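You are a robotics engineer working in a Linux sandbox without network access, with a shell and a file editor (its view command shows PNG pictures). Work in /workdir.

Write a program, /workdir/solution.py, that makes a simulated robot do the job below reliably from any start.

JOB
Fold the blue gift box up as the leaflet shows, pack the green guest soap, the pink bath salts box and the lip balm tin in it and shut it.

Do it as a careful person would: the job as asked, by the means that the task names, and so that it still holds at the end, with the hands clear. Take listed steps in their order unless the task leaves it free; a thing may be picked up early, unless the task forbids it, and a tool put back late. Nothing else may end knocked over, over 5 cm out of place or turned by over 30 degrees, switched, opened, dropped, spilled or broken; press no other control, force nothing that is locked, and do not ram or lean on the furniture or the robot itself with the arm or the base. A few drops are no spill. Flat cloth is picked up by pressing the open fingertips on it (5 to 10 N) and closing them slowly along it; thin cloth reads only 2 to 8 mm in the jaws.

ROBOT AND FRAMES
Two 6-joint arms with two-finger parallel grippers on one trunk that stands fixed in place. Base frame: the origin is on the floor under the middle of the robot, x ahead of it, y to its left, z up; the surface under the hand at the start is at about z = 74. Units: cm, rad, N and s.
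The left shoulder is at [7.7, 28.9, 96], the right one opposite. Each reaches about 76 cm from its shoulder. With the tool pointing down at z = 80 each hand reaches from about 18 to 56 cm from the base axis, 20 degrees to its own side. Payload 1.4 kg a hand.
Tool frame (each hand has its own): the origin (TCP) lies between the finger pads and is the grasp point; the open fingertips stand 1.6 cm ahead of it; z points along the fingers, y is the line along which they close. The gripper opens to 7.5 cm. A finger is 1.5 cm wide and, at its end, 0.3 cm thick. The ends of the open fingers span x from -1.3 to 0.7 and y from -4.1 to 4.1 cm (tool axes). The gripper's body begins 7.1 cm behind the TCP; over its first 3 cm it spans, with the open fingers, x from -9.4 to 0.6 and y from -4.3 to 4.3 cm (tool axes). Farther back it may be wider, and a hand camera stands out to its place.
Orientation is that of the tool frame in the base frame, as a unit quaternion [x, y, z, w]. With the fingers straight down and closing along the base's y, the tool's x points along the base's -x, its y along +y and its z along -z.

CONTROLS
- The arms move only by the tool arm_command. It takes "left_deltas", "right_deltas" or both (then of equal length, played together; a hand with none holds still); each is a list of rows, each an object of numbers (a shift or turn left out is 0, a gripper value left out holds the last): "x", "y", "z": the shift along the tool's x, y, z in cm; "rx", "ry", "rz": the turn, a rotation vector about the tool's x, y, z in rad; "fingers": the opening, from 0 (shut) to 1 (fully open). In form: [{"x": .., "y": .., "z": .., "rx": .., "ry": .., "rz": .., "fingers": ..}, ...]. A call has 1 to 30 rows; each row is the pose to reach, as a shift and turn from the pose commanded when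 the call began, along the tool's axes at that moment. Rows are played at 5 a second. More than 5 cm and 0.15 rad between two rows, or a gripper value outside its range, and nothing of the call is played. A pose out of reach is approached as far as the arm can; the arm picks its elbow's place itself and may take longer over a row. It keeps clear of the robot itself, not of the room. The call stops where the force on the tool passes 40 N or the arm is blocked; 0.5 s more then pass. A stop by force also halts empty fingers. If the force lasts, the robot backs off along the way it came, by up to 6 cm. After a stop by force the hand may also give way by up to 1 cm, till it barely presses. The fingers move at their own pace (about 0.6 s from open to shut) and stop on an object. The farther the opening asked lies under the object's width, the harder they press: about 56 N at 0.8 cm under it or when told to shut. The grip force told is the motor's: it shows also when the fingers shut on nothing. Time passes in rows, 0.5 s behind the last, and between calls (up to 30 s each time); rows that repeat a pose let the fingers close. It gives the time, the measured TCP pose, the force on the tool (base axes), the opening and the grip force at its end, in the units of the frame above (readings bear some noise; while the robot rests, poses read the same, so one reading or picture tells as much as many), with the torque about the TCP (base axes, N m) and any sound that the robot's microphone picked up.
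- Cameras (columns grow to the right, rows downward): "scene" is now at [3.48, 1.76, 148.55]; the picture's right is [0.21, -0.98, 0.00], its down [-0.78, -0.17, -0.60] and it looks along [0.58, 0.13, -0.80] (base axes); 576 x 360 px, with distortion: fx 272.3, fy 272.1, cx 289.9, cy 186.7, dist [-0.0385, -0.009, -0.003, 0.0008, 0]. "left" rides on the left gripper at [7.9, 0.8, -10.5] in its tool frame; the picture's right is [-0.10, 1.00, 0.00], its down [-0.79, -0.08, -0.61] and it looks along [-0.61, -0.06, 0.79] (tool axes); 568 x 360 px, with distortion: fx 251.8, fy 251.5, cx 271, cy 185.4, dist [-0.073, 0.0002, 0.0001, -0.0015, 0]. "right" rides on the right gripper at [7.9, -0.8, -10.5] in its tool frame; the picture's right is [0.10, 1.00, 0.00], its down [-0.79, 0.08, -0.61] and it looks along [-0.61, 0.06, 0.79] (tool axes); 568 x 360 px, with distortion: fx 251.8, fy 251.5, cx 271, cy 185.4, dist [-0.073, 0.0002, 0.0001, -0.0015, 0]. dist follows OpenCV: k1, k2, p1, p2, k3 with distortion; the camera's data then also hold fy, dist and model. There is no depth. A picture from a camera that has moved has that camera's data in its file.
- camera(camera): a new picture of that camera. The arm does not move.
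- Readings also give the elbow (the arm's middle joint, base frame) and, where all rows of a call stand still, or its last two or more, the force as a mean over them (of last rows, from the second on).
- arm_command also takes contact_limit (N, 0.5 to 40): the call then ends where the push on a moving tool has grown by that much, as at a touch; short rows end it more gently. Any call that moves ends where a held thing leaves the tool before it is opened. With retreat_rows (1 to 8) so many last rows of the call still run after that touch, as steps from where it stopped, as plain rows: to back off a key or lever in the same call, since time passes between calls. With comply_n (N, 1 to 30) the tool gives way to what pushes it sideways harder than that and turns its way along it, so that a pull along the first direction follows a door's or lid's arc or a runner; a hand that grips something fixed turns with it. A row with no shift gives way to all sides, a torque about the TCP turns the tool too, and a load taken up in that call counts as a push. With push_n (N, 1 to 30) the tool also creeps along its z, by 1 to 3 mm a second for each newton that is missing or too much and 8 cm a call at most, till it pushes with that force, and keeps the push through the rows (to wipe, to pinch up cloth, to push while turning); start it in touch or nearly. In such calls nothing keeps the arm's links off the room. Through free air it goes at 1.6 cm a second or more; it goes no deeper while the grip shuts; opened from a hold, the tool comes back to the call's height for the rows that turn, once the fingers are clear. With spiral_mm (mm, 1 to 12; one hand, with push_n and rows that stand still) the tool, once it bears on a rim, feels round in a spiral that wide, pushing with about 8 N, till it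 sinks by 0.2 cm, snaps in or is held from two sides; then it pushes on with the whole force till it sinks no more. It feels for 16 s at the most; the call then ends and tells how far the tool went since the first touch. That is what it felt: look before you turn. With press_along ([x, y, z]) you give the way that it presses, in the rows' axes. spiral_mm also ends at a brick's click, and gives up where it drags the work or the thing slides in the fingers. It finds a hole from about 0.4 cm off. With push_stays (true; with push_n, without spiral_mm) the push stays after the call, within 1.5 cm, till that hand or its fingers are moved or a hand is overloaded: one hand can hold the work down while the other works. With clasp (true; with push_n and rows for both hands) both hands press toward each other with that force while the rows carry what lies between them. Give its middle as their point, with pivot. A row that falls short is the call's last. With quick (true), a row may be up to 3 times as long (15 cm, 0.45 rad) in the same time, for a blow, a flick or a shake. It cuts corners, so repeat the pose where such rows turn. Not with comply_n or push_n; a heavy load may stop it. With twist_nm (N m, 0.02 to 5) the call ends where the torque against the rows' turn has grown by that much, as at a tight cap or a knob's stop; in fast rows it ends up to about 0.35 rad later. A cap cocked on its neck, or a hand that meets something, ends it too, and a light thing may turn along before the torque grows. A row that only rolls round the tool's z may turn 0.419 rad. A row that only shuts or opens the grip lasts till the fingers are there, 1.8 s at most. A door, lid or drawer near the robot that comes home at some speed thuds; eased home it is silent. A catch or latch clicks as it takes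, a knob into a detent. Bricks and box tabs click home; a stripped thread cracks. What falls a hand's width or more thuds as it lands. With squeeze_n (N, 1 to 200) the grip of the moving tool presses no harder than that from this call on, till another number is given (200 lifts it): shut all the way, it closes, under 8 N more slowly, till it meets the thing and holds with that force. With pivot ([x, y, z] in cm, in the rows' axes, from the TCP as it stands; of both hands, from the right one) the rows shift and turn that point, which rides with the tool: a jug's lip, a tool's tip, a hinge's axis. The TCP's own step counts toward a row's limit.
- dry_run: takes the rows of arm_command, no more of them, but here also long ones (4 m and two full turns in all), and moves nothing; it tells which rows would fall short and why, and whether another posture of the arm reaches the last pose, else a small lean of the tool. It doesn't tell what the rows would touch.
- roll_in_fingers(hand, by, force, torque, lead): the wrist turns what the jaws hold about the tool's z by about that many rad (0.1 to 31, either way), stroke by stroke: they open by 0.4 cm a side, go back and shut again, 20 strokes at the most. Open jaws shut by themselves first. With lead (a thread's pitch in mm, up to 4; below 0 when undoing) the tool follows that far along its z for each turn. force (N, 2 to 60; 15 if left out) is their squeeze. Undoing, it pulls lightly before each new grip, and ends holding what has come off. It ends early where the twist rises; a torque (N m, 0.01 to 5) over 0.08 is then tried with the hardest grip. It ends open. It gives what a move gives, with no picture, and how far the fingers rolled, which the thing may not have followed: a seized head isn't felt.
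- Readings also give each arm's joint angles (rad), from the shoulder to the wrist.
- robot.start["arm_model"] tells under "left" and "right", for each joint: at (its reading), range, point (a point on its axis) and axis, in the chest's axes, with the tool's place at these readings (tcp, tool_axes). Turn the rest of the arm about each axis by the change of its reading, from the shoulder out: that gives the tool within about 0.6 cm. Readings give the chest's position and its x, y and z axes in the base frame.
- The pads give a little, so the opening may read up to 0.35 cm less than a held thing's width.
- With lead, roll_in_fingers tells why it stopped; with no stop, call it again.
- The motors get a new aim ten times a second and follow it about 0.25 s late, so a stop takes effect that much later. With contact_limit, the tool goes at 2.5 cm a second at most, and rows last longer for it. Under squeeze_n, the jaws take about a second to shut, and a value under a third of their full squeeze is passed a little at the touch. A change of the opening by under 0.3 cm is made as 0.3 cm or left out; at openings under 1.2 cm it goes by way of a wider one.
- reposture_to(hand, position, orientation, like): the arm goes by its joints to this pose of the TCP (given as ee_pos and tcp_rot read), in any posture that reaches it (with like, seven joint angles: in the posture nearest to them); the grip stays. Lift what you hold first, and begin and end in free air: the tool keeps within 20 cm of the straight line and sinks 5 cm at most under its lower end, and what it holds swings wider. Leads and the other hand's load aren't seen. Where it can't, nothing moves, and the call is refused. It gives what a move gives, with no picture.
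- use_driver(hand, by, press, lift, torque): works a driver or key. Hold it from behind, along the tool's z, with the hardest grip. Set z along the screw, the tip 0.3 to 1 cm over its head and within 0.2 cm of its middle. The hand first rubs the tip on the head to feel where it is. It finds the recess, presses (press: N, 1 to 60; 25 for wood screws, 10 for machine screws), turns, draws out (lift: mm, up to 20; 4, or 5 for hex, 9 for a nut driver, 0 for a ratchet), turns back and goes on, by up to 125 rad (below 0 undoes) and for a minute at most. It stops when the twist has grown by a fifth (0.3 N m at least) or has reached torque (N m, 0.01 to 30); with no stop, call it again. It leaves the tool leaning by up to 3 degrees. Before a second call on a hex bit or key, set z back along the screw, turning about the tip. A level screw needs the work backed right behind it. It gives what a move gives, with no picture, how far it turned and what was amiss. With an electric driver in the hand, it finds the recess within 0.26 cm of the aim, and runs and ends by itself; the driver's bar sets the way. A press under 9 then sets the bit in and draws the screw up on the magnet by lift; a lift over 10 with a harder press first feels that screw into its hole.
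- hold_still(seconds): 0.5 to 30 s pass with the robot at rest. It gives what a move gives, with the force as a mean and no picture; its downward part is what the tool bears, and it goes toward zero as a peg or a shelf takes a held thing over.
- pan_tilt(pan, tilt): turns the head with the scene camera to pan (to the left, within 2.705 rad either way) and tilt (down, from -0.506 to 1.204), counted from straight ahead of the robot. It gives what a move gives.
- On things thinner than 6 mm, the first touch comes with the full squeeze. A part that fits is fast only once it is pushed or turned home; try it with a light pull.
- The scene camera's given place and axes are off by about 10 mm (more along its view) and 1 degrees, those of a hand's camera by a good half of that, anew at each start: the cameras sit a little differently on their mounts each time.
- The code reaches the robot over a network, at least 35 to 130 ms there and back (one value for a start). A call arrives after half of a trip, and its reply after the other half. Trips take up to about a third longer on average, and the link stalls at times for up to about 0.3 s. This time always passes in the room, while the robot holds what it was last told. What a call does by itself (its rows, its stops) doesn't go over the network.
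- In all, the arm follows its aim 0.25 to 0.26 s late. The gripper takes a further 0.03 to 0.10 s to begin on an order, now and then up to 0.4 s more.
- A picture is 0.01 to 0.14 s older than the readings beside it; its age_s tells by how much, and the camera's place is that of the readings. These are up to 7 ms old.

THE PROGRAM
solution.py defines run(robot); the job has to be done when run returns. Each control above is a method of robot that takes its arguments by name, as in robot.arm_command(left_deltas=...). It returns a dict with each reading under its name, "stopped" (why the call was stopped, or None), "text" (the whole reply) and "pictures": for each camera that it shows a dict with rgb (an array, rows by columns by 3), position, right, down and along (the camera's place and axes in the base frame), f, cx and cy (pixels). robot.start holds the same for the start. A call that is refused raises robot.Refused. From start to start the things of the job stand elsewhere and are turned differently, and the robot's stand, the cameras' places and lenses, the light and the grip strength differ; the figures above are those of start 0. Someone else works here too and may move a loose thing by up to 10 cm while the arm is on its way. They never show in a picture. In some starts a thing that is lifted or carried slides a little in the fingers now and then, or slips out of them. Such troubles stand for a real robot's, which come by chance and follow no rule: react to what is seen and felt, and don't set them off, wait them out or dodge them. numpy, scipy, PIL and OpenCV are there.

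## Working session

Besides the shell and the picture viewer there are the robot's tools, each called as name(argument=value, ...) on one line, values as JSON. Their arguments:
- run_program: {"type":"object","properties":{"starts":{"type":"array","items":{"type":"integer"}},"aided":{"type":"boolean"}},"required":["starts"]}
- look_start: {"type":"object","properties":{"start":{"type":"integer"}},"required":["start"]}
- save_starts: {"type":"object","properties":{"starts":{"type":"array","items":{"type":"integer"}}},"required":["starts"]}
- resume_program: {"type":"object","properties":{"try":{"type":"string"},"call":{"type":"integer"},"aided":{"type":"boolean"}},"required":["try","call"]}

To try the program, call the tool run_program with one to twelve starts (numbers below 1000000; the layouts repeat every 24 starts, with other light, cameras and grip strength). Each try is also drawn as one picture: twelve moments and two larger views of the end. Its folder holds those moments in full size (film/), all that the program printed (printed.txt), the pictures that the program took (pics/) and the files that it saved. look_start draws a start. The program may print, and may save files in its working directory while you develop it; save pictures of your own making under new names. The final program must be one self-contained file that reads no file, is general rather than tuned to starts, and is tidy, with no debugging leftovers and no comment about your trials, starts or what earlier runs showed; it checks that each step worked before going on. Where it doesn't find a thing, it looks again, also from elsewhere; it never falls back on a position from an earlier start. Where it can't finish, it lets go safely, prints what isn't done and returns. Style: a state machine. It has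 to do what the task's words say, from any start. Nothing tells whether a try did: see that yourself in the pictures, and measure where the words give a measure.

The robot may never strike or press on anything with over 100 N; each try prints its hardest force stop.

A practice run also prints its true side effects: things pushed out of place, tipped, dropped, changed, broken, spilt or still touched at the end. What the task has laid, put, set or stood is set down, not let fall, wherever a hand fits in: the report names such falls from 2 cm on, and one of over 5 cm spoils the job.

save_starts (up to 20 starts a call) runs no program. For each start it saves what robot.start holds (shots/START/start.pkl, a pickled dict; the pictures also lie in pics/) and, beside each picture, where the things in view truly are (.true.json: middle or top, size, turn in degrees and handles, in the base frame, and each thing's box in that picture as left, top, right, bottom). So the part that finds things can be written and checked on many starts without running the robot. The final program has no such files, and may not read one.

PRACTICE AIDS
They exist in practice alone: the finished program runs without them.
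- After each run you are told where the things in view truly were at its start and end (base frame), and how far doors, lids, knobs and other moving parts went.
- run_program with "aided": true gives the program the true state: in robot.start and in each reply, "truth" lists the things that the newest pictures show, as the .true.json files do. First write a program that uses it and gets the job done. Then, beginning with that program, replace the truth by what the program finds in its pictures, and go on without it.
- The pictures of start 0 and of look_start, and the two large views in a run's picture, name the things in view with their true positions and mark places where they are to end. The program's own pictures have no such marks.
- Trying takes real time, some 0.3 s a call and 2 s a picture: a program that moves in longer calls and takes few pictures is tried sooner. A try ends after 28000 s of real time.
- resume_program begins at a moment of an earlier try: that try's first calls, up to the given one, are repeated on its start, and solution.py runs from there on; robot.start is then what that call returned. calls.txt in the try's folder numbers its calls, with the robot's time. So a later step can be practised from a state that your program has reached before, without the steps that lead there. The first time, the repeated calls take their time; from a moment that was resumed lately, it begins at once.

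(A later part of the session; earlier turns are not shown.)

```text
truly, at the end (base frame, cm): blue gift box middle [38.4, 12.2, 74.1], turned -88.0 degrees; blue gift box left wall top middle [38.1, 21.8, 80.5], turned to 85.6 degrees (shut 90.0, open 0.0); blue gift box left front ear middle [34.8, 21.7, 77.2], turned to 89.5 degrees (shut 90.0, open 0.0); blue gift box left outer wall middle [38.1, 22.1, 77.3], turned to 89.6 degrees (shut 90.0, open 0.0); blue gift box left lid wing middle [38.2, 21.0, 77.9], turned to 89.7 degrees (shut 90.0, open 0.0); blue gift box left inner wall middle [38.1, 21.4, 77.4], turned to 93.8 degrees (shut 90.0, open 0.0); blue gift box left back ear middle [41.3, 21.8, 77.1], turned to 89.5 degrees (shut 90.0, open 0.0); blue gift box front wall middle [32.4, 12.1, 77.3], turned to 89.2 degrees (shut 90.0, open 0.0); blue gift box tuck flap middle [32.7, 12.1, 77.2], turned to 88.5 degrees (shut 90.0, open 0.0); blue gift box lid middle [38.4, 12.2, 80.2], turned to 91.1 degrees (shut 90.0, open 0.0); wooden gift tray middle [43.2, -14.9, 74.5], turned 137.0 degrees; blue gift box back wall middle [44.2, 12.4, 77.3], turned to 91.2 degrees (shut 90.0, open 0.0); blue gift box right wall top middle [38.6, 2.7, 80.5], turned to 83.5 degrees (shut 90.0, open 0.0); blue gift box right lid wing middle [38.7, 3.5, 77.9], turned to 89.6 degrees (shut 90.0, open 0.0); blue gift box right outer wall middle [38.7, 2.4, 77.3], turned to 89.6 degrees (shut 90.0, open 0.0)
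truly, parts that move: blue gift box right front ear turns from 90 (shut) to 0 (open) degrees: -0 at the start, -26 to 139.7 on the way, 89.5 at the end; blue gift box front wall turns from 90 (shut) to 0 (open) degrees: 0 at the start, 0 to 145.7 on the way, 89.2 at the end; blue gift box right outer wall turns from 90 (shut) to 0 (open) degrees: -0 at the start, -0.1 to 90.5 on the way, 89.6 at the end; blue gift box right wall top turns from 90 (shut) to 0 (open) degrees: 0 at the start, -0.1 to 157.2 on the way, 83.5 at the end; blue gift box right inner wall turns from 90 (shut) to 0 (open) degrees: 0 at the start, -0.1 to 107.5 on the way, 95.8 at the end; blue gift box right back ear turns from 90 (shut) to 0 (open) degrees: 0 at the start, 0 to 158.6 on the way, 89.5 at the end; blue gift box back wall turns from 90 (shut) to 0 (open) degrees: -0 at the start, -0.1 to 92.3 on the way, 91.2 at the end; blue gift box left front ear turns from 90 (shut) to 0 (open) degrees: -0 at the start, -26 to 140.5 on the way, 89.5 at the end
stopped in row 12 (right hand): the arm was blocked (hand on something outside); the commanded pose is now the measured one
stopped in row 9 (right hand): the arm was blocked (hand on something outside); the commanded pose is now the measured one
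it found no way there; nothing moved
stopped in row 12 (right hand): the arm was blocked (hand on something outside); the commanded pose is now the measured one
The box is folded, packed and shut.

start 123: the program ran to its end; ended at 929 s after 478 calls; force stops 0; side effects: none; picture: runs/089_start123/film.png
truly, at the start (base frame, cm): blue gift box middle [35.9, 9.7, 74.1], turned -116.0 degrees; green guest soap middle [28.0, -21.8, 75.4], turned 62.0 degrees; blue gift box inside top [36.2, 9.5, 74.3], turned -116.0 degrees; pink bath salts box middle [34.9, -25.5, 75.4], turned 62.0 degrees; lip balm tin middle [41.8, -29.2, 75.3], turned 62.0 degrees; wooden gift tray middle [34.9, -25.5, 74.5], turned 62.0 degrees; blue gift box right front ear middle [22.5, 2.8, 74.1], turned to -0.0 degrees (shut 90.0, open 0.0); blue gift box front wall middle [27.8, 13.7, 74.1], turned to 0.0 degrees (shut 90.0, open 0.0); blue gift box right outer wall middle [30.1, -2.0, 74.1], turned to -0.0 degrees (shut 90.0, open 0.0); blue gift box right wall top middle [28.5, -5.1, 74.1], turned to 0.0 degrees (shut 90.0, open 0.0); blue gift box right inner wall middle [27.0, -8.2, 74.1], turned to 0.0 degrees (shut 90.0, open 0.0); blue gift box right back ear middle [38.4, -5.1, 74.1], turned to 0.0 degrees (shut 90.0, open 0.0); blue gift box back wall middle [44.0, 5.6, 74.1], turned to -0.0 degrees (shut 90.0, open 0.0); blue gift box left front ear middle [33.3, 24.5, 74.1], turned to -0.0 degrees (shut 90.0, open 0.0); blue gift box right lid wing middle [47.1, -8.2, 74.1], turned to 0.0 degrees (shut 90.0, open 0.0); blue gift box left outer wall middle [41.7, 21.3, 74.1], turned to -0.0 degrees (shut 90.0, open 0.0)
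truly, at the end (base frame, cm): blue gift box middle [39.9, 9.9, 74.1], turned -90.0 degrees; wooden gift tray middle [34.9, -25.5, 74.5], turned 62.0 degrees; blue gift box left wall top middle [39.9, 19.4, 80.5], turned to 83.6 degrees (shut 90.0, open 0.0); blue gift box left front ear middle [36.5, 19.4, 77.2], turned to 89.5 degrees (shut 90.0, open 0.0); blue gift box left outer wall middle [39.9, 19.8, 77.3], turned to 89.6 degrees (shut 90.0, open 0.0); blue gift box left inner wall middle [39.9, 19.1, 77.4], turned to 95.7 degrees (shut 90.0, open 0.0); blue gift box left lid wing middle [39.9, 18.6, 77.9], turned to 90.7 degrees (shut 90.0, open 0.0); blue gift box left back ear middle [43.1, 19.5, 77.1], turned to 89.5 degrees (shut 90.0, open 0.0); blue gift box front wall middle [34.0, 9.9, 77.3], turned to 89.2 degrees (shut 90.0, open 0.0); blue gift box tuck flap middle [34.3, 9.9, 77.2], turned to 88.5 degrees (shut 90.0, open 0.0); blue gift box lid middle [40.0, 9.9, 80.2], turned to 91.1 degrees (shut 90.0, open 0.0); blue gift box right wall top middle [40.0, 0.4, 80.5], turned to 85.7 degrees (shut 90.0, open 0.0); blue gift box back wall middle [45.8, 10.0, 77.3], turned to 91.2 degrees (shut 90.0, open 0.0); blue gift box right outer wall middle [40.0, 0.1, 77.3], turned to 89.6 degrees (shut 90.0, open 0.0); blue gift box right lid wing middle [40.1, 1.2, 77.9], turned to 89.8 degrees (shut 90.0, open 0.0); blue gift box right back ear middle [43.2, 0.4, 77.1], turned to 89.5 degrees (shut 90.0, open 0.0)
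truly, parts that move: blue gift box right front ear turns from 90 (shut) to 0 (open) degrees: -0 at the start, -25 to 139.8 on the way, 89.5 at the end; blue gift box front wall turns from 90 (shut) to 0 (open) degrees: 0 at the start, 0 to 145.4 on the way, 89.2 at the end; blue gift box right outer wall turns from 90 (shut) to 0 (open) degrees: -0 at the start, -0 to 90.8 on the way, 89.6 at the end; blue gift box right wall top turns from 90 (shut) to 0 (open) degrees: 0 at the start, 0 to 156.9 on the way, 85.7 at the end; blue gift box right inner wall turns from 90 (shut) to 0 (open) degrees: 0 at the start, -0.1 to 109.7 on the way, 94.2 at the end; blue gift box right back ear turns from 90 (shut) to 0 (open) degrees: 0 at the start, 0 to 162.1 on the way, 89.5 at the end; blue gift box back wall turns from 90 (shut) to 0 (open) degrees: -0 at the start, -0.6 to 92.3 on the way, 91.2 at the end; blue gift box left front ear turns from 90 (shut) to 0 (open) degrees: -0 at the start, -25 to 140.3 on the way, 89.5 at the end
The box is folded, packed and shut.
```

```bash
cd /workdir; ls runs/089_start100 runs/089_start100/pics | head -70; head -5 runs/089_start100/calls.txt | cut -c1-300; cat b.py; cat dev/st.py; ls dev
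```

```text
runs/089_start100:
calls.txt
film
film.png
pics
printed.txt
solution.py

runs/089_start100/pics:
000_left.json
000_left.png
000_right.json
000_right.png
000_scene.json
000_scene.png
008_scene.json
008_scene.png
020_scene.json
020_scene.png
032_scene.json
032_scene.png
044_scene.json
044_scene.png
046_right.json
046_right.png
049_right.json
049_right.png
051_right.json
051_right.png
054_right.json
054_right.png
060_left.json
060_left.png
062_left.json
062_left.png
065_left.json
065_left.png
067_left.json
067_left.png
070_left.json
070_left.png
072_left.json
072_left.png
077_scene.json
077_scene.png
080_scene.json
080_scene.png
091_scene.json
091_scene.png
098_scene.json
098_scene.png
121_scene.json
121_scene.png
130_scene.json
130_scene.png
150_scene.json
150_scene.png
151_scene.json
151_scene.png
165_scene.json
165_scene.png
182_scene.json
182_scene.png
183_scene.json
183_scene.png
191_scene.json
191_scene.png
213_scene.json
213_scene.png
214_scene.json
1 1.0 s arm_command
2 1.8 s reposture_to
3 2.8 s arm_command
4 3.6 s reposture_to
5 6.2 s arm_command
#!/usr/bin/env python3
# build: b.py [run[:start] mark] [first=state] [last=state] [q=1] [f=max failures]
import sys,glob,pickle,zlib
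a=[x for x in sys.argv[1:] if '=' not in x]; kw=dict(x.split('=') for x in sys.argv[1:] if '=' in x)
res=None
if a:
    n,_,st=a[0].partition(':')
    run=sorted(glob.glob(f'/workdir/runs/{int(n):03d}_start{st or "*"}'))[0]; res=pickle.load(open(run+'/log.pkl','rb'))[1][int(a[1]) if a[1].isdigit() else a[1]]
    print('resume',run.split('/')[-1],'call',pickle.loads(zlib.decompress(res))[1])
fs=sorted(glob.glob('/workdir/src/*.py'))
s=''.join(open(f).read() for f in fs)+open('/workdir/dev/shim.py').read()+f"import zlib as _zl\nRESUME={res!r}\nFIRST={kw.get('first')!r}\nLAST={kw.get('last')!r}\nQUIET={kw.get('q',0)}\nMAXFAIL={kw.get('f',99)}\n"+open('/workdir/dev/runner.py').read()
open('/workdir/solution.py','w').write(s)
"""st.py RUN:S a b : hand poses in the true box frame per call"""
exec(open('/workdir/dev/L.py').read())
n,_,s=sys.argv[1].partition(':'); L=runlog(rundir(n,s or None)); b=None
def att(R):
    z=R[:,2]; return 'z(%.2f %.2f %.2f) cam%.0f'%(*z,bearing(R[:,0]))
for c,e in L.items():
    r=e[3]
    if any(t['name']=='blue gift box' for t in r.get('truth',[])) and (b is None or c<=int(sys.argv[2])): b=tbox(r)
    if int(sys.argv[2])<=c<=int(sys.argv[3]) and 'left_ee_pos' in r:
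        out=[]
        for h in sys.argv[4:] or ('left','right'):
            a=e[2][h]; out+=[h[0],b.axes.T@(r[h+'_ee_pos']-b.origin),'aim',b.axes.T@(a[0]-b.origin),att(b.axes.T@a[1]),'F',(b.axes.T@r[h+'_wrist_force']).round(0),r[h+'_finger_gap'],'q',np.delete(r[h+'_joint angles'],2)]
        t=[t for t in r['truth'] if t['name']=='blue gift box']
        print(c,*out,(t[0]['centre'],t[0]['yaw']) if t else '')
L.py
bias.py
cal.py
cam.py
ed.py
exp_cal.py
exp_drag.py
fake.py
ff.py
fitk.py
fr.py
geo.py
kin.py
lib0.py
lib1.py
near.py
ov.py
reach.py
runner.py
sh.py
shim.py
st.py
stations.py
tr.py
```

View /workdir/runs/089_start100/film.png

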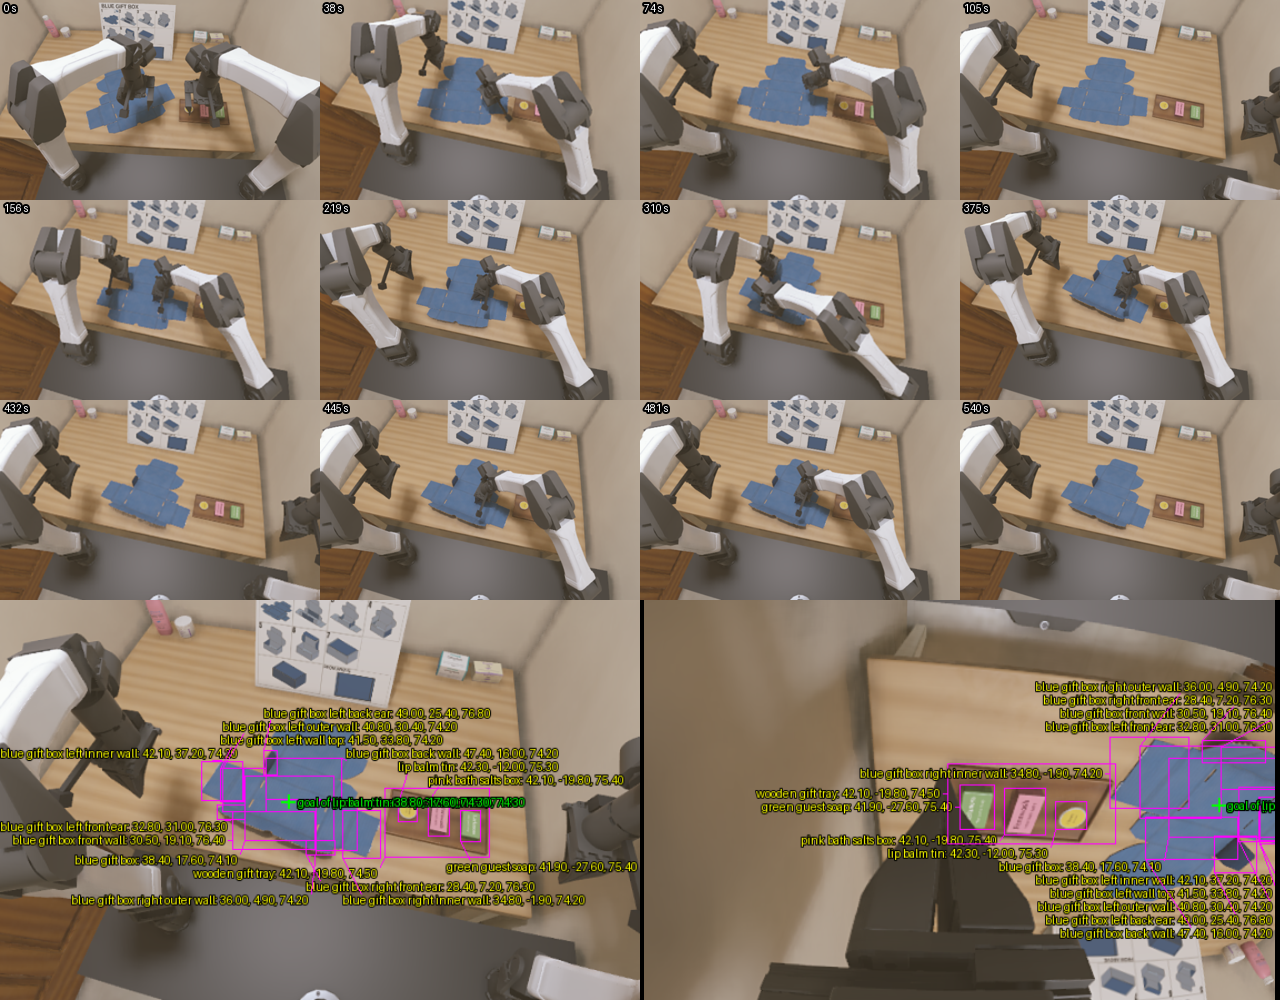

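```bash
cd /workdir; cp solution.py old/solution_089.py; cat dev/runner.py; cat dev/shim.py; cat dev/L.py; cat m.py; ls runs/089_start115/pics | grep png | tr '\n' ' '; ./b.py last="front wall" f=2
```

```text
class _End(Exception): pass
def _wrap(name, step):
    def f(job, *a):
        if name == LAST: raise _End
        state = {k: v for k, v in vars(job).items() if k not in ('robot', 'arms', 'box')}; state['box'] = dict(vars(job.box)); A = job.arms
        if state['room'] is not None: state['room'] = np.clip(state['room'], -2, 3).round(1)
        if state['carried']: state['carried'] = (*state['carried'][:2], tuple(state['carried'][2]))
        key = name; n = 1
        while key in _D['marks']: n += 1; key = f'{name}{n}'
        _D['marks'][key] = _zl.compress(_pk.dumps((name, _D['calls'], ({h: tuple(a) for h, a in A.aim.items()}, dict(A.sent), dict(A.lead), dict(A.zero), {k: v for k, v in A.last.items() if k[:4] in ('left', 'righ')}), state)))
        _out('##', key, 'call', _D['calls'])
        try: return step(job, *a)
        except Failed as e:
            _LINES.append(f"{_D['calls']} FAILED {key}: {e}"); _D['fails'] = _D.get('fails', 0) + 1
            if _D['fails'] > MAXFAIL: print(key, e); job.view(); note('end'); raise _End
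            raise
    return f
for _n, _s in STATES.items(): STATES[_n] = _s._replace(step=_wrap(_n, _s.step))
_run, _work = run, work_through
def work_through(job, name):
    _D['arms'] = job.arms
    if RESUME:
        name, _D['calls'], aims, state = _pk.loads(_zl.decompress(RESUME))
        A = job.arms; A.aim = {h: Aim(*a) for h, a in aims[0].items()}; A.sent, A.lead, A.zero = aims[1:4]; A.last = {**aims[4], **job.robot.start}
        vars(job.box).update(state.pop('box')); vars(job).update(state); name = FIRST or name
        if job.carried and len(job.carried) > 2: job.carried = (*job.carried[:2], Aim(*job.carried[2]))
        elif name != 'put the gift in': job.carried = None
    return _work(job, name)
def run(robot):
    try: _run(Spy(robot))
    except _End: pass
    finally:
        _save(); open('notes.txt', 'w').write('\n'.join(_LINES) + '\n')
# ---- development only
import pickle as _pk
np.set_printoptions(precision=2, suppress=True, linewidth=200)
_D = dict(calls=0, log=[], arms=None, marks={})
def _short(n):
    n=n.replace('blue gift box ','').replace('right ','R').replace('left ','L')
    for a,b in(('front ear','fe'),('back ear','be'),('outer wall','out'),('wall top','top'),('inner wall','in'),('lid wing','wing'),('front wall','front'),('back wall','back'),('tuck flap','tuck')): n=n.replace(a,b)
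    return n
def _angles(r): return {_short(t['name']):t['now'] for t in r.get('truth',[]) if 'now' in t}
def _boxerr(b,r):
    t=[t for t in r.get('truth',[]) if t['name']=='blue gift box']
    if not t: return '(%.1f %.1f %.1f)'%(b.x,b.y,b.yaw)
    return 'err(%.1f %.1f %.1f)'%(b.x-t[0]['centre'][0],b.y-t[0]['centre'][1],wrap(b.yaw-t[0]['yaw']))
def _fmt(x,r):
    if isinstance(x,dict): return ' '.join(k+':'+str(_fmt(v,r)) for k,v in x.items())
    if isinstance(x,Gift):
        t=[t for t in r.get('truth',[]) if any(k in t['name'] for k in GIFT_WIDTH) and 'goal' not in t['name']]
        if not t: return '(%.1f %.1f %.0f)'%(*x.place,x.heading)
        t=min(t,key=lambda t:np.linalg.norm(x.place-t['centre'][:2])); return 'err(%.1f %.1f %.0f)'%(*(x.place-t['centre'][:2]),(x.heading-t['yaw']+90)%180-90)
    return round(float(x),2) if isinstance(x,(float,np.floating)) else _boxerr(x,r) if isinstance(x,Box) else x
def _gifts(r):
    T=r.get('truth',[]); b=[t for t in T if t['name']=='blue gift box']
    if not b: return ''
    b=b[0]; out=[]
    for t in T:
        n=[k for k in GIFT_WIDTH if k in t['name'] and 'goal' not in t['name']]
        if n:
            p=turn(EZ,-b['yaw'])@(vec(*t['centre'])-vec(*b['centre'][:2],74))
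            if abs(p[0])<12: out.append('%s(%.1f %.1f %.1f y%.0f t%.0f)'%(n[0],*p,(t['yaw']-b['yaw'])%180-90,t['tilt']))
    return ' '.join(out)
def note(*a):
    if a[0]=='put': a=(*a,_gifts(_D['last']))
    r=_D.get('last',{}); now=_angles(r); old=_D.setdefault('seen',{})
    ch={k:round(v) for k,v in now.items() if abs(v-old.get(k,0))>2}; old.update({k:now[k] for k in ch})
    b=[(*t['centre'][:2],t['yaw'],t['tilt']) for t in r.get('truth',[]) if t['name']=='blue gift box']
    mv='' if not b or np.abs(np.subtract(b[0],_D.get('b',(0,0,0,0)))/(1,1,4,4)).max()<.45 else b[0]; _D['b']=mv or _D.get('b',(0,0,0,0))
    _out(_D['calls'],*[_fmt(x,r) for x in a],' '.join(f'{k}={v}' for k,v in ch.items()),mv)
class Spy:
    def __init__(s,r): s._r=r; s.start=r.start; s.Refused=r.Refused; _D['last']=r.start; s._keys=set(r.start)
    def __getattr__(s,n):
        def f(**k):
            r=getattr(s._r,n)(**k); _D['calls']+=1; _D['last']=r
            for key in r:
                if key not in s._keys and 'mean force' not in key and 'joints allow' not in key and key not in('truth','taken','stops so far') and not key.startswith('stopped in'): _loud(_D['calls'],'  !!',key[:40],str(r[key])[:110])
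            if r.get('stopped'): _loud(_D['calls'],'  STOP',r['stopped'][:200])
            _D['log'].append((_D['calls'],n,{h:tuple(a) for h,a in _D['arms'].aim.items()} if _D['arms'] else None,{k:v for k,v in r.items() if k not in('pictures','text')}))
            return r
        return f
def _save(): _pk.dump((_D['log'],_D['marks']),open('log.pkl','wb'))
def true_box(r):
    t=[t for t in r['truth'] if t['name']=='blue gift box'][0]
    return vec(t['centre'][0],t['centre'][1],TABLE),turn(EZ,t['yaw'])
_LINES=[]
def _out(*a):
    _LINES.append(' '.join(map(str,a)))
    if not QUIET: print(*a)
def _loud(*a): _LINES.append(' '.join(map(str,a))); print(*a) if 'heard' not in _LINES[-1] or not QUIET else 0
import glob,pickle,json,sys,time
def note(*a): pass
for _f in sorted(glob.glob('/workdir/src/[a-w]*.py')): exec(compile(open(_f).read(),_f,'exec'))
sys.path.insert(0,'/workdir/dev')
from cam import load
from PIL import Image
np.set_printoptions(precision=2, suppress=True, linewidth=200)
def rundir(n,s=None): return sorted(glob.glob(f'/workdir/runs/{int(n):03d}_start{"*" if s is None else s}'))[0]
def runlog(d): return {e[0]:e for e in pickle.load(open(d+'/log.pkl','rb'))[0]}
def tbox(r):
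    T={t['name']:t for t in r['truth']}; t=T['blue gift box']
    f={}
    for n,x in T.items():
        if 'now' in x: f[n.replace('blue gift box ','').replace('front wall','front').replace('back wall','back').replace('tuck flap','tuck').replace('lid wing','wing')]=x['now']
    return Box(*t['centre'][:2],t['yaw'],f)
def shot(i,cam='scene'):
    f=glob.glob(f'/workdir/shots/{i}/pics/*{cam}.png')[0]; t=json.load(open(f.replace('.png','.true.json'))); return load(f),{'truth':t if isinstance(t,list) else t.get('things',t)}
def pics(d):
    cams=[e for e in runlog(d).values() if e[1]=='camera']; fs=[f for f in sorted(glob.glob(d+'/pics/*.png')) if '/000_' not in f]
    return list(zip(fs[::-1],cams[::-1]))[::-1]
#!/usr/bin/env python3
# montage: m.py run cols scale names...  (names: numbers or 'all'); hand pictures are turned upright
import sys,glob,os
from PIL import Image,ImageDraw
_n,_,_s=sys.argv[1].partition(':'); run=sorted(glob.glob(f'/workdir/runs/{int(_n):03d}_start{_s or "*"}'))[0]; cols=int(sys.argv[2]); sc=float(sys.argv[3])
fs=[f for f in sorted(glob.glob(run+'/pics/*.png')) if not os.path.basename(f).startswith('000')]
a=sys.argv[4:]
crop=None
for x in a:
    if x.startswith('crop='): crop=tuple(map(int,x[5:].split(',')))
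a=[x for x in a if not x.startswith('crop=')]
if a and a[0] in('scene','left','right'): fs=[f for f in fs if a[0] in os.path.basename(f)]; a=a[1:]
if a and ':' in a[0]: fs=eval('fs['+a[0]+']')
elif a: fs=[fs[int(x)] for x in a]
w,h=(576,360) if not crop else (crop[2]-crop[0],crop[3]-crop[1])
w,h=int(w*sc),int(h*sc)
M=Image.new('RGB',(w*cols,h*((len(fs)+cols-1)//cols)))
for i,f in enumerate(fs):
    im=Image.open(f).convert('RGB')
    if 'scene' not in f: im=im.rotate(180)
    if crop: im=im.crop(crop)
    im=im.resize((int(im.width*sc),int(im.height*sc)),Image.BICUBIC); ImageDraw.Draw(im).text((3,3),os.path.basename(f)[:-4],fill='red')
    M.paste(im,(w*(i%cols),h*(i//cols)))
M.save('/tmp/m.png'); print(len(fs),M.size)
000_left.png 000_right.png 000_scene.png 008_scene.png 020_scene.png 022_right.png 025_right.png 027_right.png 030_right.png 052_scene.png 053_scene.png 055_right.png 058_right.png 060_right.png 063_right.png 085_scene.png 086_scene.png 088_right.png 091_right.png 093_right.png 096_right.png 117_scene.png 118_scene.png 120_right.png 122_right.png 125_right.png 127_right.png 
```

run_program(starts=[100,112], aided=true)

```text
start 100: the program ran to its end; ended at 208 s after 118 calls; force stops 0; side effects: none; picture: runs/090_start100/film.png
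truly, at the start (base frame, cm): blue gift box middle [44.3, 17.7, 74.1], turned -63.0 degrees; green guest soap middle [41.9, -27.6, 75.4], turned 178.0 degrees; blue gift box inside top [44.7, 17.8, 74.3], turned -63.0 degrees; pink bath salts box middle [42.1, -19.8, 75.4], turned 178.0 degrees; lip balm tin middle [42.3, -12.0, 75.3], turned 178.0 degrees; blue gift box front wall middle [36.3, 13.6, 74.1], turned to 0.0 degrees (shut 90.0, open 0.0); blue gift box right front ear middle [41.8, 2.8, 74.1], turned to -0.0 degrees (shut 90.0, open 0.0); wooden gift tray middle [42.1, -19.8, 74.5], turned 178.0 degrees; blue gift box left front ear middle [30.9, 24.5, 74.1], turned to -0.0 degrees (shut 90.0, open 0.0); blue gift box right outer wall middle [50.2, 6.0, 74.1], turned to -0.0 degrees (shut 90.0, open 0.0); blue gift box left outer wall middle [38.5, 29.3, 74.1], turned to -0.0 degrees (shut 90.0, open 0.0); blue gift box right wall top middle [51.7, 2.9, 74.1], turned to 0.0 degrees (shut 90.0, open 0.0); blue gift box left wall top middle [37.0, 32.4, 74.1], turned to 0.0 degrees (shut 90.0, open 0.0); blue gift box back wall middle [52.4, 21.7, 74.1], turned to -0.0 degrees (shut 90.0, open 0.0); blue gift box right inner wall middle [53.2, -0.1, 74.1], turned to 0.0 degrees (shut 90.0, open 0.0); blue gift box left inner wall middle [35.4, 35.5, 74.1], turned to 0.0 degrees (shut 90.0, open 0.0)
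truly, at the end (base frame, cm): blue gift box middle [38.0, 18.7, 74.2], turned -89.0 degrees; green guest soap middle [41.9, -27.6, 75.4], turned 178.0 degrees; blue gift box inside top [38.4, 18.7, 74.3], turned -89.0 degrees; blue gift box front wall middle [29.1, 18.6, 75.1], turned to 18.4 degrees (shut 90.0, open 0.0); blue gift box right front ear middle [29.4, 6.5, 75.1], turned to 0.1 degrees (shut 90.0, open 0.0); blue gift box left inner wall middle [37.7, 38.6, 74.3], turned to -0.0 degrees (shut 90.0, open 0.0); blue gift box right outer wall middle [38.1, 5.7, 74.2], turned to 0.5 degrees (shut 90.0, open 0.0); blue gift box left front ear middle [29.0, 30.7, 75.1], turned to 0.2 degrees (shut 90.0, open 0.0); blue gift box left wall top middle [37.8, 35.2, 74.2], turned to 0.3 degrees (shut 90.0, open 0.0); blue gift box left outer wall middle [37.8, 31.7, 74.2], turned to 0.7 degrees (shut 90.0, open 0.0); blue gift box back wall middle [47.0, 18.9, 74.2], turned to -0.1 degrees (shut 90.0, open 0.0); blue gift box left back ear middle [46.8, 28.3, 76.8], turned to 89.7 degrees (shut 90.0, open 0.0); blue gift box right back ear middle [47.0, 6.7, 74.2], turned to 0.1 degrees (shut 90.0, open 0.0); blue gift box left lid wing middle [55.8, 30.0, 74.2], turned to 0.1 degrees (shut 90.0, open 0.0); blue gift box lid middle [55.9, 19.0, 74.2], turned to 0.1 degrees (shut 90.0, open 0.0); blue gift box right lid wing middle [56.1, 7.9, 74.2], turned to 0.1 degrees (shut 90.0, open 0.0)
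truly, parts that move: blue gift box front wall turns from 90 (shut) to 0 (open) degrees: 0 at the start, 0 to 43 on the way, 18.4 at the end; blue gift box right front ear turns from 90 (shut) to 0 (open) degrees: -0 at the start, -0 to 0.1 on the way, 0.1 at the end; blue gift box left front ear turns from 90 (shut) to 0 (open) degrees: -0 at the start, -0 to 0.2 on the way, 0.2 at the end; blue gift box right outer wall turns from 90 (shut) to 0 (open) degrees: -0 at the start, -0.1 to 2.7 on the way, 0.5 at the end; blue gift box left outer wall turns from 90 (shut) to 0 (open) degrees: -0 at the start, -0 to 2.5 on the way, 0.7 at the end; blue gift box right wall top turns from 90 (shut) to 0 (open) degrees: 0 at the start, 0 to 0.5 on the way, 0.4 at the end; blue gift box left wall top turns from 90 (shut) to 0 (open) degrees: 0 at the start, 0 to 0.3 on the way, 0.3 at the end; blue gift box back wall turns from 90 (shut) to 0 (open) degrees: -0 at the start, -0.2 to 1.2 on the way, -0.1 at the end
## survey call 0
7 seen 191 0.04 err(-0.2 -0.8 -1.0)  (44.3, 17.7, -63.0, 0)
## fetch the blank call 7
7 station 22.2 38.5 19.0  
7 slide [-3.26  0.45] -0.0  
16 seen 196 0.04 err(-0.2 -0.7 -0.7)  (41.7, 17.9, -62.0, 0)
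16 slide [-2.36 -0.99] -27.25  
25 seen 207 0.04 err(-0.4 0.0 -1.3)  (39.6, 18.6, -83.0, 0)
25 slide [-0.67 -0.22] -5.74  
34 seen 205 0.04 err(-0.3 -0.0 -0.7)  (39.4, 18.8, -87.0, 0)
## calibrate call 34
45 looks right 4  
60 looks left 6  
61 seen 206 0.04 err(-0.3 -0.0 -0.7)  
61 calibration [1.  1.  0.9 1.6 1.6 1.3 1.1 2.3 1.5 1.7]  
64 calibrated err(0.7 0.2 0.9) [-1.7 -0.2  0.7 -2.4 -2.8 -1. ] [ 0.7  0.2  0.5 -2.3  2.1 -0.2]  
## square the blank call 64
64 station 23.21 38.5 19.0  
64 slide [-1.56 -0.39] -3.88  
73 seen 420 0.0 err(0.7 0.2 0.1)  (37.8, 18.7, -89.0, 0)
## left back ear call 73
78 holding right [-5.39  1.61 -0.33]  
79 seen 337 0.0 err(0.7 0.2 0.0)  
84 edge 0 -0.29 [-0.19 -0.24] -0.75  
85 carried -0.0 46.19 -0.75 Lbe=46 
90 swept 57.67 60.37 0.1 -0.13 Lbe=70 
91 swept 107.33 111.01 0.09 -0.26 Lbe=113 
92 swept 157.0 162.91 0.14 -0.47 Lbe=161 
98 seen 344 0.0 err(0.7 0.2 -0.0) Lbe=96 
98 fold left back ear 104  
## front crease call 98
105 holding right [-2.3  -8.57 -0.27]  
106 seen 324 0.0 err(0.7 0.3 1.0)  
109 pinched 0.22 Lbe=90 
110 tipped front=43 Rout=3 (36.2, 18.7, -89.0, 43)

start 112: the program ran to its end; ended at 225 s after 125 calls; force stops 0; side effects: none; picture: runs/090_start112/film.png
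truly, at the start (base frame, cm): blue gift box middle [39.6, 23.4, 74.1], turned -70.0 degrees; green guest soap middle [47.0, -25.7, 75.4], turned -144.0 degrees; blue gift box inside top [39.9, 23.5, 74.3], turned -70.0 degrees; pink bath salts box middle [42.4, -19.4, 75.4], turned -144.0 degrees; lip balm tin middle [37.8, -13.0, 75.3], turned -144.0 degrees; blue gift box front wall middle [31.1, 20.3, 74.1], turned to 0.0 degrees (shut 90.0, open 0.0); blue gift box right front ear middle [35.4, 8.9, 74.1], turned to -0.0 degrees (shut 90.0, open 0.0); blue gift box right outer wall middle [44.1, 11.2, 74.1], turned to -0.0 degrees (shut 90.0, open 0.0); wooden gift tray middle [42.4, -19.4, 74.5], turned -144.0 degrees; blue gift box right wall top middle [45.3, 7.9, 74.1], turned to 0.0 degrees (shut 90.0, open 0.0); blue gift box back wall middle [48.1, 26.5, 74.1], turned to -0.0 degrees (shut 90.0, open 0.0); blue gift box left front ear middle [27.0, 31.7, 74.1], turned to -0.0 degrees (shut 90.0, open 0.0); blue gift box left outer wall middle [35.0, 35.6, 74.1], turned to -0.0 degrees (shut 90.0, open 0.0); blue gift box right back ear middle [52.1, 15.1, 74.1], turned to 0.0 degrees (shut 90.0, open 0.0); blue gift box right inner wall middle [46.5, 4.7, 74.1], turned to 0.0 degrees (shut 90.0, open 0.0); blue gift box left wall top middle [33.8, 38.8, 74.1], turned to 0.0 degrees (shut 90.0, open 0.0)
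truly, at the end (base frame, cm): blue gift box middle [39.2, 20.7, 74.1], turned -92.0 degrees; green guest soap middle [47.0, -25.7, 75.4], turned -144.0 degrees; blue gift box inside top [39.6, 20.6, 74.3], turned -92.0 degrees; pink bath salts box middle [42.4, -19.4, 75.4], turned -144.0 degrees; blue gift box front wall middle [30.4, 21.0, 75.1], turned to 18.6 degrees (shut 90.0, open 0.0); blue gift box right front ear middle [30.0, 8.9, 75.1], turned to 0.1 degrees (shut 90.0, open 0.0); blue gift box right outer wall middle [38.7, 7.7, 74.2], turned to 0.5 degrees (shut 90.0, open 0.0); blue gift box left inner wall middle [40.0, 40.6, 74.3], turned to -0.0 degrees (shut 90.0, open 0.0); blue gift box left wall top middle [39.8, 37.1, 74.2], turned to 0.5 degrees (shut 90.0, open 0.0); blue gift box left front ear middle [30.9, 33.1, 75.1], turned to 0.2 degrees (shut 90.0, open 0.0); blue gift box left outer wall middle [39.7, 33.6, 74.2], turned to 0.7 degrees (shut 90.0, open 0.0); blue gift box back wall middle [48.3, 20.3, 74.2], turned to 0.0 degrees (shut 90.0, open 0.0); blue gift box left back ear middle [48.5, 29.8, 76.8], turned to 89.9 degrees (shut 90.0, open 0.0); blue gift box right back ear middle [47.7, 8.2, 74.2], turned to 0.1 degrees (shut 90.0, open 0.0); blue gift box left lid wing middle [57.6, 31.0, 74.2], turned to 0.1 degrees (shut 90.0, open 0.0); blue gift box lid middle [57.1, 20.0, 74.2], turned to -0.0 degrees (shut 90.0, open 0.0)
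truly, parts that move: blue gift box front wall turns from 90 (shut) to 0 (open) degrees: 0 at the start, 0 to 43.8 on the way, 18.6 at the end; blue gift box right front ear turns from 90 (shut) to 0 (open) degrees: -0 at the start, -0 to 0.1 on the way, 0.1 at the end; blue gift box right outer wall turns from 90 (shut) to 0 (open) degrees: -0 at the start, -0.1 to 2 on the way, 0.5 at the end; blue gift box right wall top turns from 90 (shut) to 0 (open) degrees: 0 at the start, 0 to 0.9 on the way, 0.7 at the end; blue gift box back wall turns from 90 (shut) to 0 (open) degrees: -0 at the start, -0 to 1.4 on the way, 0 at the end; blue gift box left front ear turns from 90 (shut) to 0 (open) degrees: -0 at the start, -0 to 0.2 on the way, 0.2 at the end; blue gift box left outer wall turns from 90 (shut) to 0 (open) degrees: -0 at the start, -0.1 to 1.8 on the way, 0.7 at the end; blue gift box right back ear turns from 90 (shut) to 0 (open) degrees: 0 at the start, 0 to 0.1 on the way, 0.1 at the end
## survey call 0
7 seen 419 0.0 err(-0.8 0.7 0.6)  (39.6, 23.4, -70.0, 0)
## fetch the blank call 7
7 station 22.0 42.5 20.0  
7 slide [ 4.11 -6.25] -20.57  
16 seen 381 0.0 err(-0.8 0.8 0.1)  (42.5, 19.3, -86.0, 0)
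16 slide [ 0.77 -0.55] -4.14  
25 seen 379 0.0 err(-0.7 0.8 -0.1)  
25 slide [ 0.73 -0.51] -3.86  
34 seen 373 0.0 err(-0.7 0.8 0.8)  (42.6, 19.2, -88.0, 0)
34 slide [ 0.6  -0.28] -2.78  
43 seen 381 0.0 err(-0.7 0.7 -0.2)  
## calibrate call 43
54 looks right 4  
67 looks left 5  
68 seen 377 0.0 err(-0.7 0.7 -0.2)  
68 calibration [1.7 1.3 1.2 0.8 0.7 0.6 1.5 0.6 0.8]  
71 calibrated err(-1.1 0.7 1.5) [-1.6 -0.5  0.8  2.9  0.6  6.6] [ 0.6 -0.2  1.8 -1.3 -1.3 -6.5]  
## square the blank call 71
71 station 21.64 38.5 21.0  
71 slide [-3.3   0.97] -2.51  
80 seen 434 0.0 err(-1.2 0.6 1.5)  (39.1, 20.5, -92.0, 0)
## left back ear call 80
85 holding right [-5.45  1.43 -0.57]  
86 seen 345 0.0 err(-1.2 0.5 1.4)  
91 edge 0 0.24 [-0.2   0.42] -0.42  
92 carried -0.01 48.93 -0.4 Lbe=49 
97 swept 57.67 61.16 0.11 0.17 Lbe=69 
98 swept 107.33 111.13 0.08 0.0 Lbe=117 
99 swept 157.0 159.15 -0.11 -0.13 Lbe=165 
105 seen 362 0.0 err(-1.2 0.5 2.3) Lbe=99 
105 fold left back ear 104  
## front crease call 105
112 holding right [-2.55 -8.63 -0.46]  
113 seen 334 0.0 err(-1.2 0.6 2.4)  
116 pinched 0.2 Lbe=90 
117 tipped front=44 (37.4, 20.6, -92.0, 44)
119   !! right hand out of reach, approached as f row 7 (row 7: the arm would meet the other arm; short by 1.7 cm and 0.0 rad)
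```

```bash
cd /workdir; ./b.py 90:100 "front crease" last="draw in" f=0; ./m.py 89:115 4 0.6 right 0:8
```

```text
resume 090_start100 call 98
8 (1380, 432)
```

resume_program(try="runs/090_start100", call=98, aided=true)

```text
start 100: the program ran to its end; ended at 262 s after 40 calls; force stops 0; side effects: gift box is still touched; picture: runs/091_start100/film.png
truly, at the start (base frame, cm): blue gift box middle [44.3, 17.7, 74.1], turned -63.0 degrees; green guest soap middle [41.9, -27.6, 75.4], turned 178.0 degrees; blue gift box inside top [44.7, 17.8, 74.3], turned -63.0 degrees; pink bath salts box middle [42.1, -19.8, 75.4], turned 178.0 degrees; lip balm tin middle [42.3, -12.0, 75.3], turned 178.0 degrees; blue gift box front wall middle [36.3, 13.6, 74.1], turned to 0.0 degrees (shut 90.0, open 0.0); blue gift box right front ear middle [41.8, 2.8, 74.1], turned to -0.0 degrees (shut 90.0, open 0.0); wooden gift tray middle [42.1, -19.8, 74.5], turned 178.0 degrees; blue gift box left front ear middle [30.9, 24.5, 74.1], turned to -0.0 degrees (shut 90.0, open 0.0); blue gift box right outer wall middle [50.2, 6.0, 74.1], turned to -0.0 degrees (shut 90.0, open 0.0); blue gift box left outer wall middle [38.5, 29.3, 74.1], turned to -0.0 degrees (shut 90.0, open 0.0); blue gift box right wall top middle [51.7, 2.9, 74.1], turned to 0.0 degrees (shut 90.0, open 0.0); blue gift box left wall top middle [37.0, 32.4, 74.1], turned to 0.0 degrees (shut 90.0, open 0.0); blue gift box back wall middle [52.4, 21.7, 74.1], turned to -0.0 degrees (shut 90.0, open 0.0); blue gift box right inner wall middle [53.2, -0.1, 74.1], turned to 0.0 degrees (shut 90.0, open 0.0); blue gift box left inner wall middle [35.4, 35.5, 74.1], turned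 to 0.0 degrees (shut 90.0, open 0.0)
truly, at the end (base frame, cm): blue gift box middle [40.4, 18.7, 74.1], turned -98.0 degrees; green guest soap middle [41.9, -27.6, 75.4], turned 178.0 degrees; blue gift box inside top [40.8, 18.6, 74.3], turned -98.0 degrees; pink bath salts box middle [42.1, -19.8, 75.4], turned 178.0 degrees; lip balm tin middle [42.3, -12.0, 75.3], turned 178.0 degrees; blue gift box back wall middle [49.4, 17.4, 74.2], turned to 0.1 degrees (shut 90.0, open 0.0); blue gift box right outer wall middle [38.6, 5.8, 74.2], turned to 0.8 degrees (shut 90.0, open 0.0); blue gift box right back ear middle [47.5, 5.4, 74.2], turned to 0.1 degrees (shut 90.0, open 0.0); blue gift box right wall top middle [38.1, 2.4, 74.2], turned to -0.1 degrees (shut 90.0, open 0.0); blue gift box front wall middle [31.7, 19.9, 75.4], turned to 23.2 degrees (shut 90.0, open 0.0); blue gift box right front ear middle [30.1, 7.9, 75.3], turned to 0.1 degrees (shut 90.0, open 0.0); blue gift box right inner wall middle [37.6, -1.0, 74.3], turned to -0.2 degrees (shut 90.0, open 0.0); blue gift box left inner wall middle [43.2, 38.4, 74.2], turned to -0.0 degrees (shut 90.0, open 0.0); blue gift box left back ear middle [50.6, 26.9, 76.8], turned to 89.7 degrees (shut 90.0, open 0.0); blue gift box lid middle [58.2, 16.2, 74.2], turned to -0.1 degrees (shut 90.0, open 0.0); blue gift box right lid wing middle [56.7, 5.3, 74.2], turned to 0.0 degrees (shut 90.0, open 0.0)
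truly, parts that move: blue gift box front wall turns from 90 (shut) to 0 (open) degrees: 0 at the start, 0 to 50.8 on the way, 23.2 at the end; blue gift box right front ear turns from 90 (shut) to 0 (open) degrees: -0 at the start, -0 to 0.1 on the way, 0.1 at the end; blue gift box left front ear turns from 90 (shut) to 0 (open) degrees: -0 at the start, -0 to 0.2 on the way, 0.1 at the end; blue gift box right outer wall turns from 90 (shut) to 0 (open) degrees: -0 at the start, -0.1 to 2.7 on the way, 0.8 at the end; blue gift box left outer wall turns from 90 (shut) to 0 (open) degrees: -0 at the start, -0 to 2.5 on the way, 0.3 at the end; blue gift box right wall top turns from 90 (shut) to 0 (open) degrees: 0 at the start, -0.1 to 0.5 on the way, -0.1 at the end; blue gift box left wall top turns from 90 (shut) to 0 (open) degrees: 0 at the start, 0 to 0.3 on the way, 0.3 at the end; blue gift box back wall turns from 90 (shut) to 0 (open) degrees: -0 at the start, -0.3 to 0.6 on the way, 0.1 at the end
## front crease call 98
105 holding right [-2.37 -8.56 -0.27] Lbe=96 (37.8, 18.7, -90.0, 0)
106 seen 320 0.0 err(0.7 0.3 1.0)  
109 pinched 0.22 Lbe=90 
110 tipped front=44 Lout=2 Rout=3 (36.2, 18.7, -89.0, 44)
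## front wall call 118
123 holding right [-4.45  2.89 -0.36] Rout=0 front=18 (38.0, 18.8, -89.0, 0)
124 seen 325 0.0 err(0.7 0.2 0.3)  
125 seen 323 0.0 err(0.7 0.2 0.3)  
125 fold front 20  
129 swept 57.0 39.56 0.56 0.28 front=51 
130 swept 106.0 39.53 -0.38 1.0 front=43 (39.1, 18.8, -94.0, 0)
131 swept 155.0 353.53 -1.09 1.79 front=12 (40.3, 18.7, -98.0, 0)
137 seen 243 0.0 err(0.7 0.2 0.6) front=23 
137 fold front 24  
front wall the front has not stayed up
138 end
```

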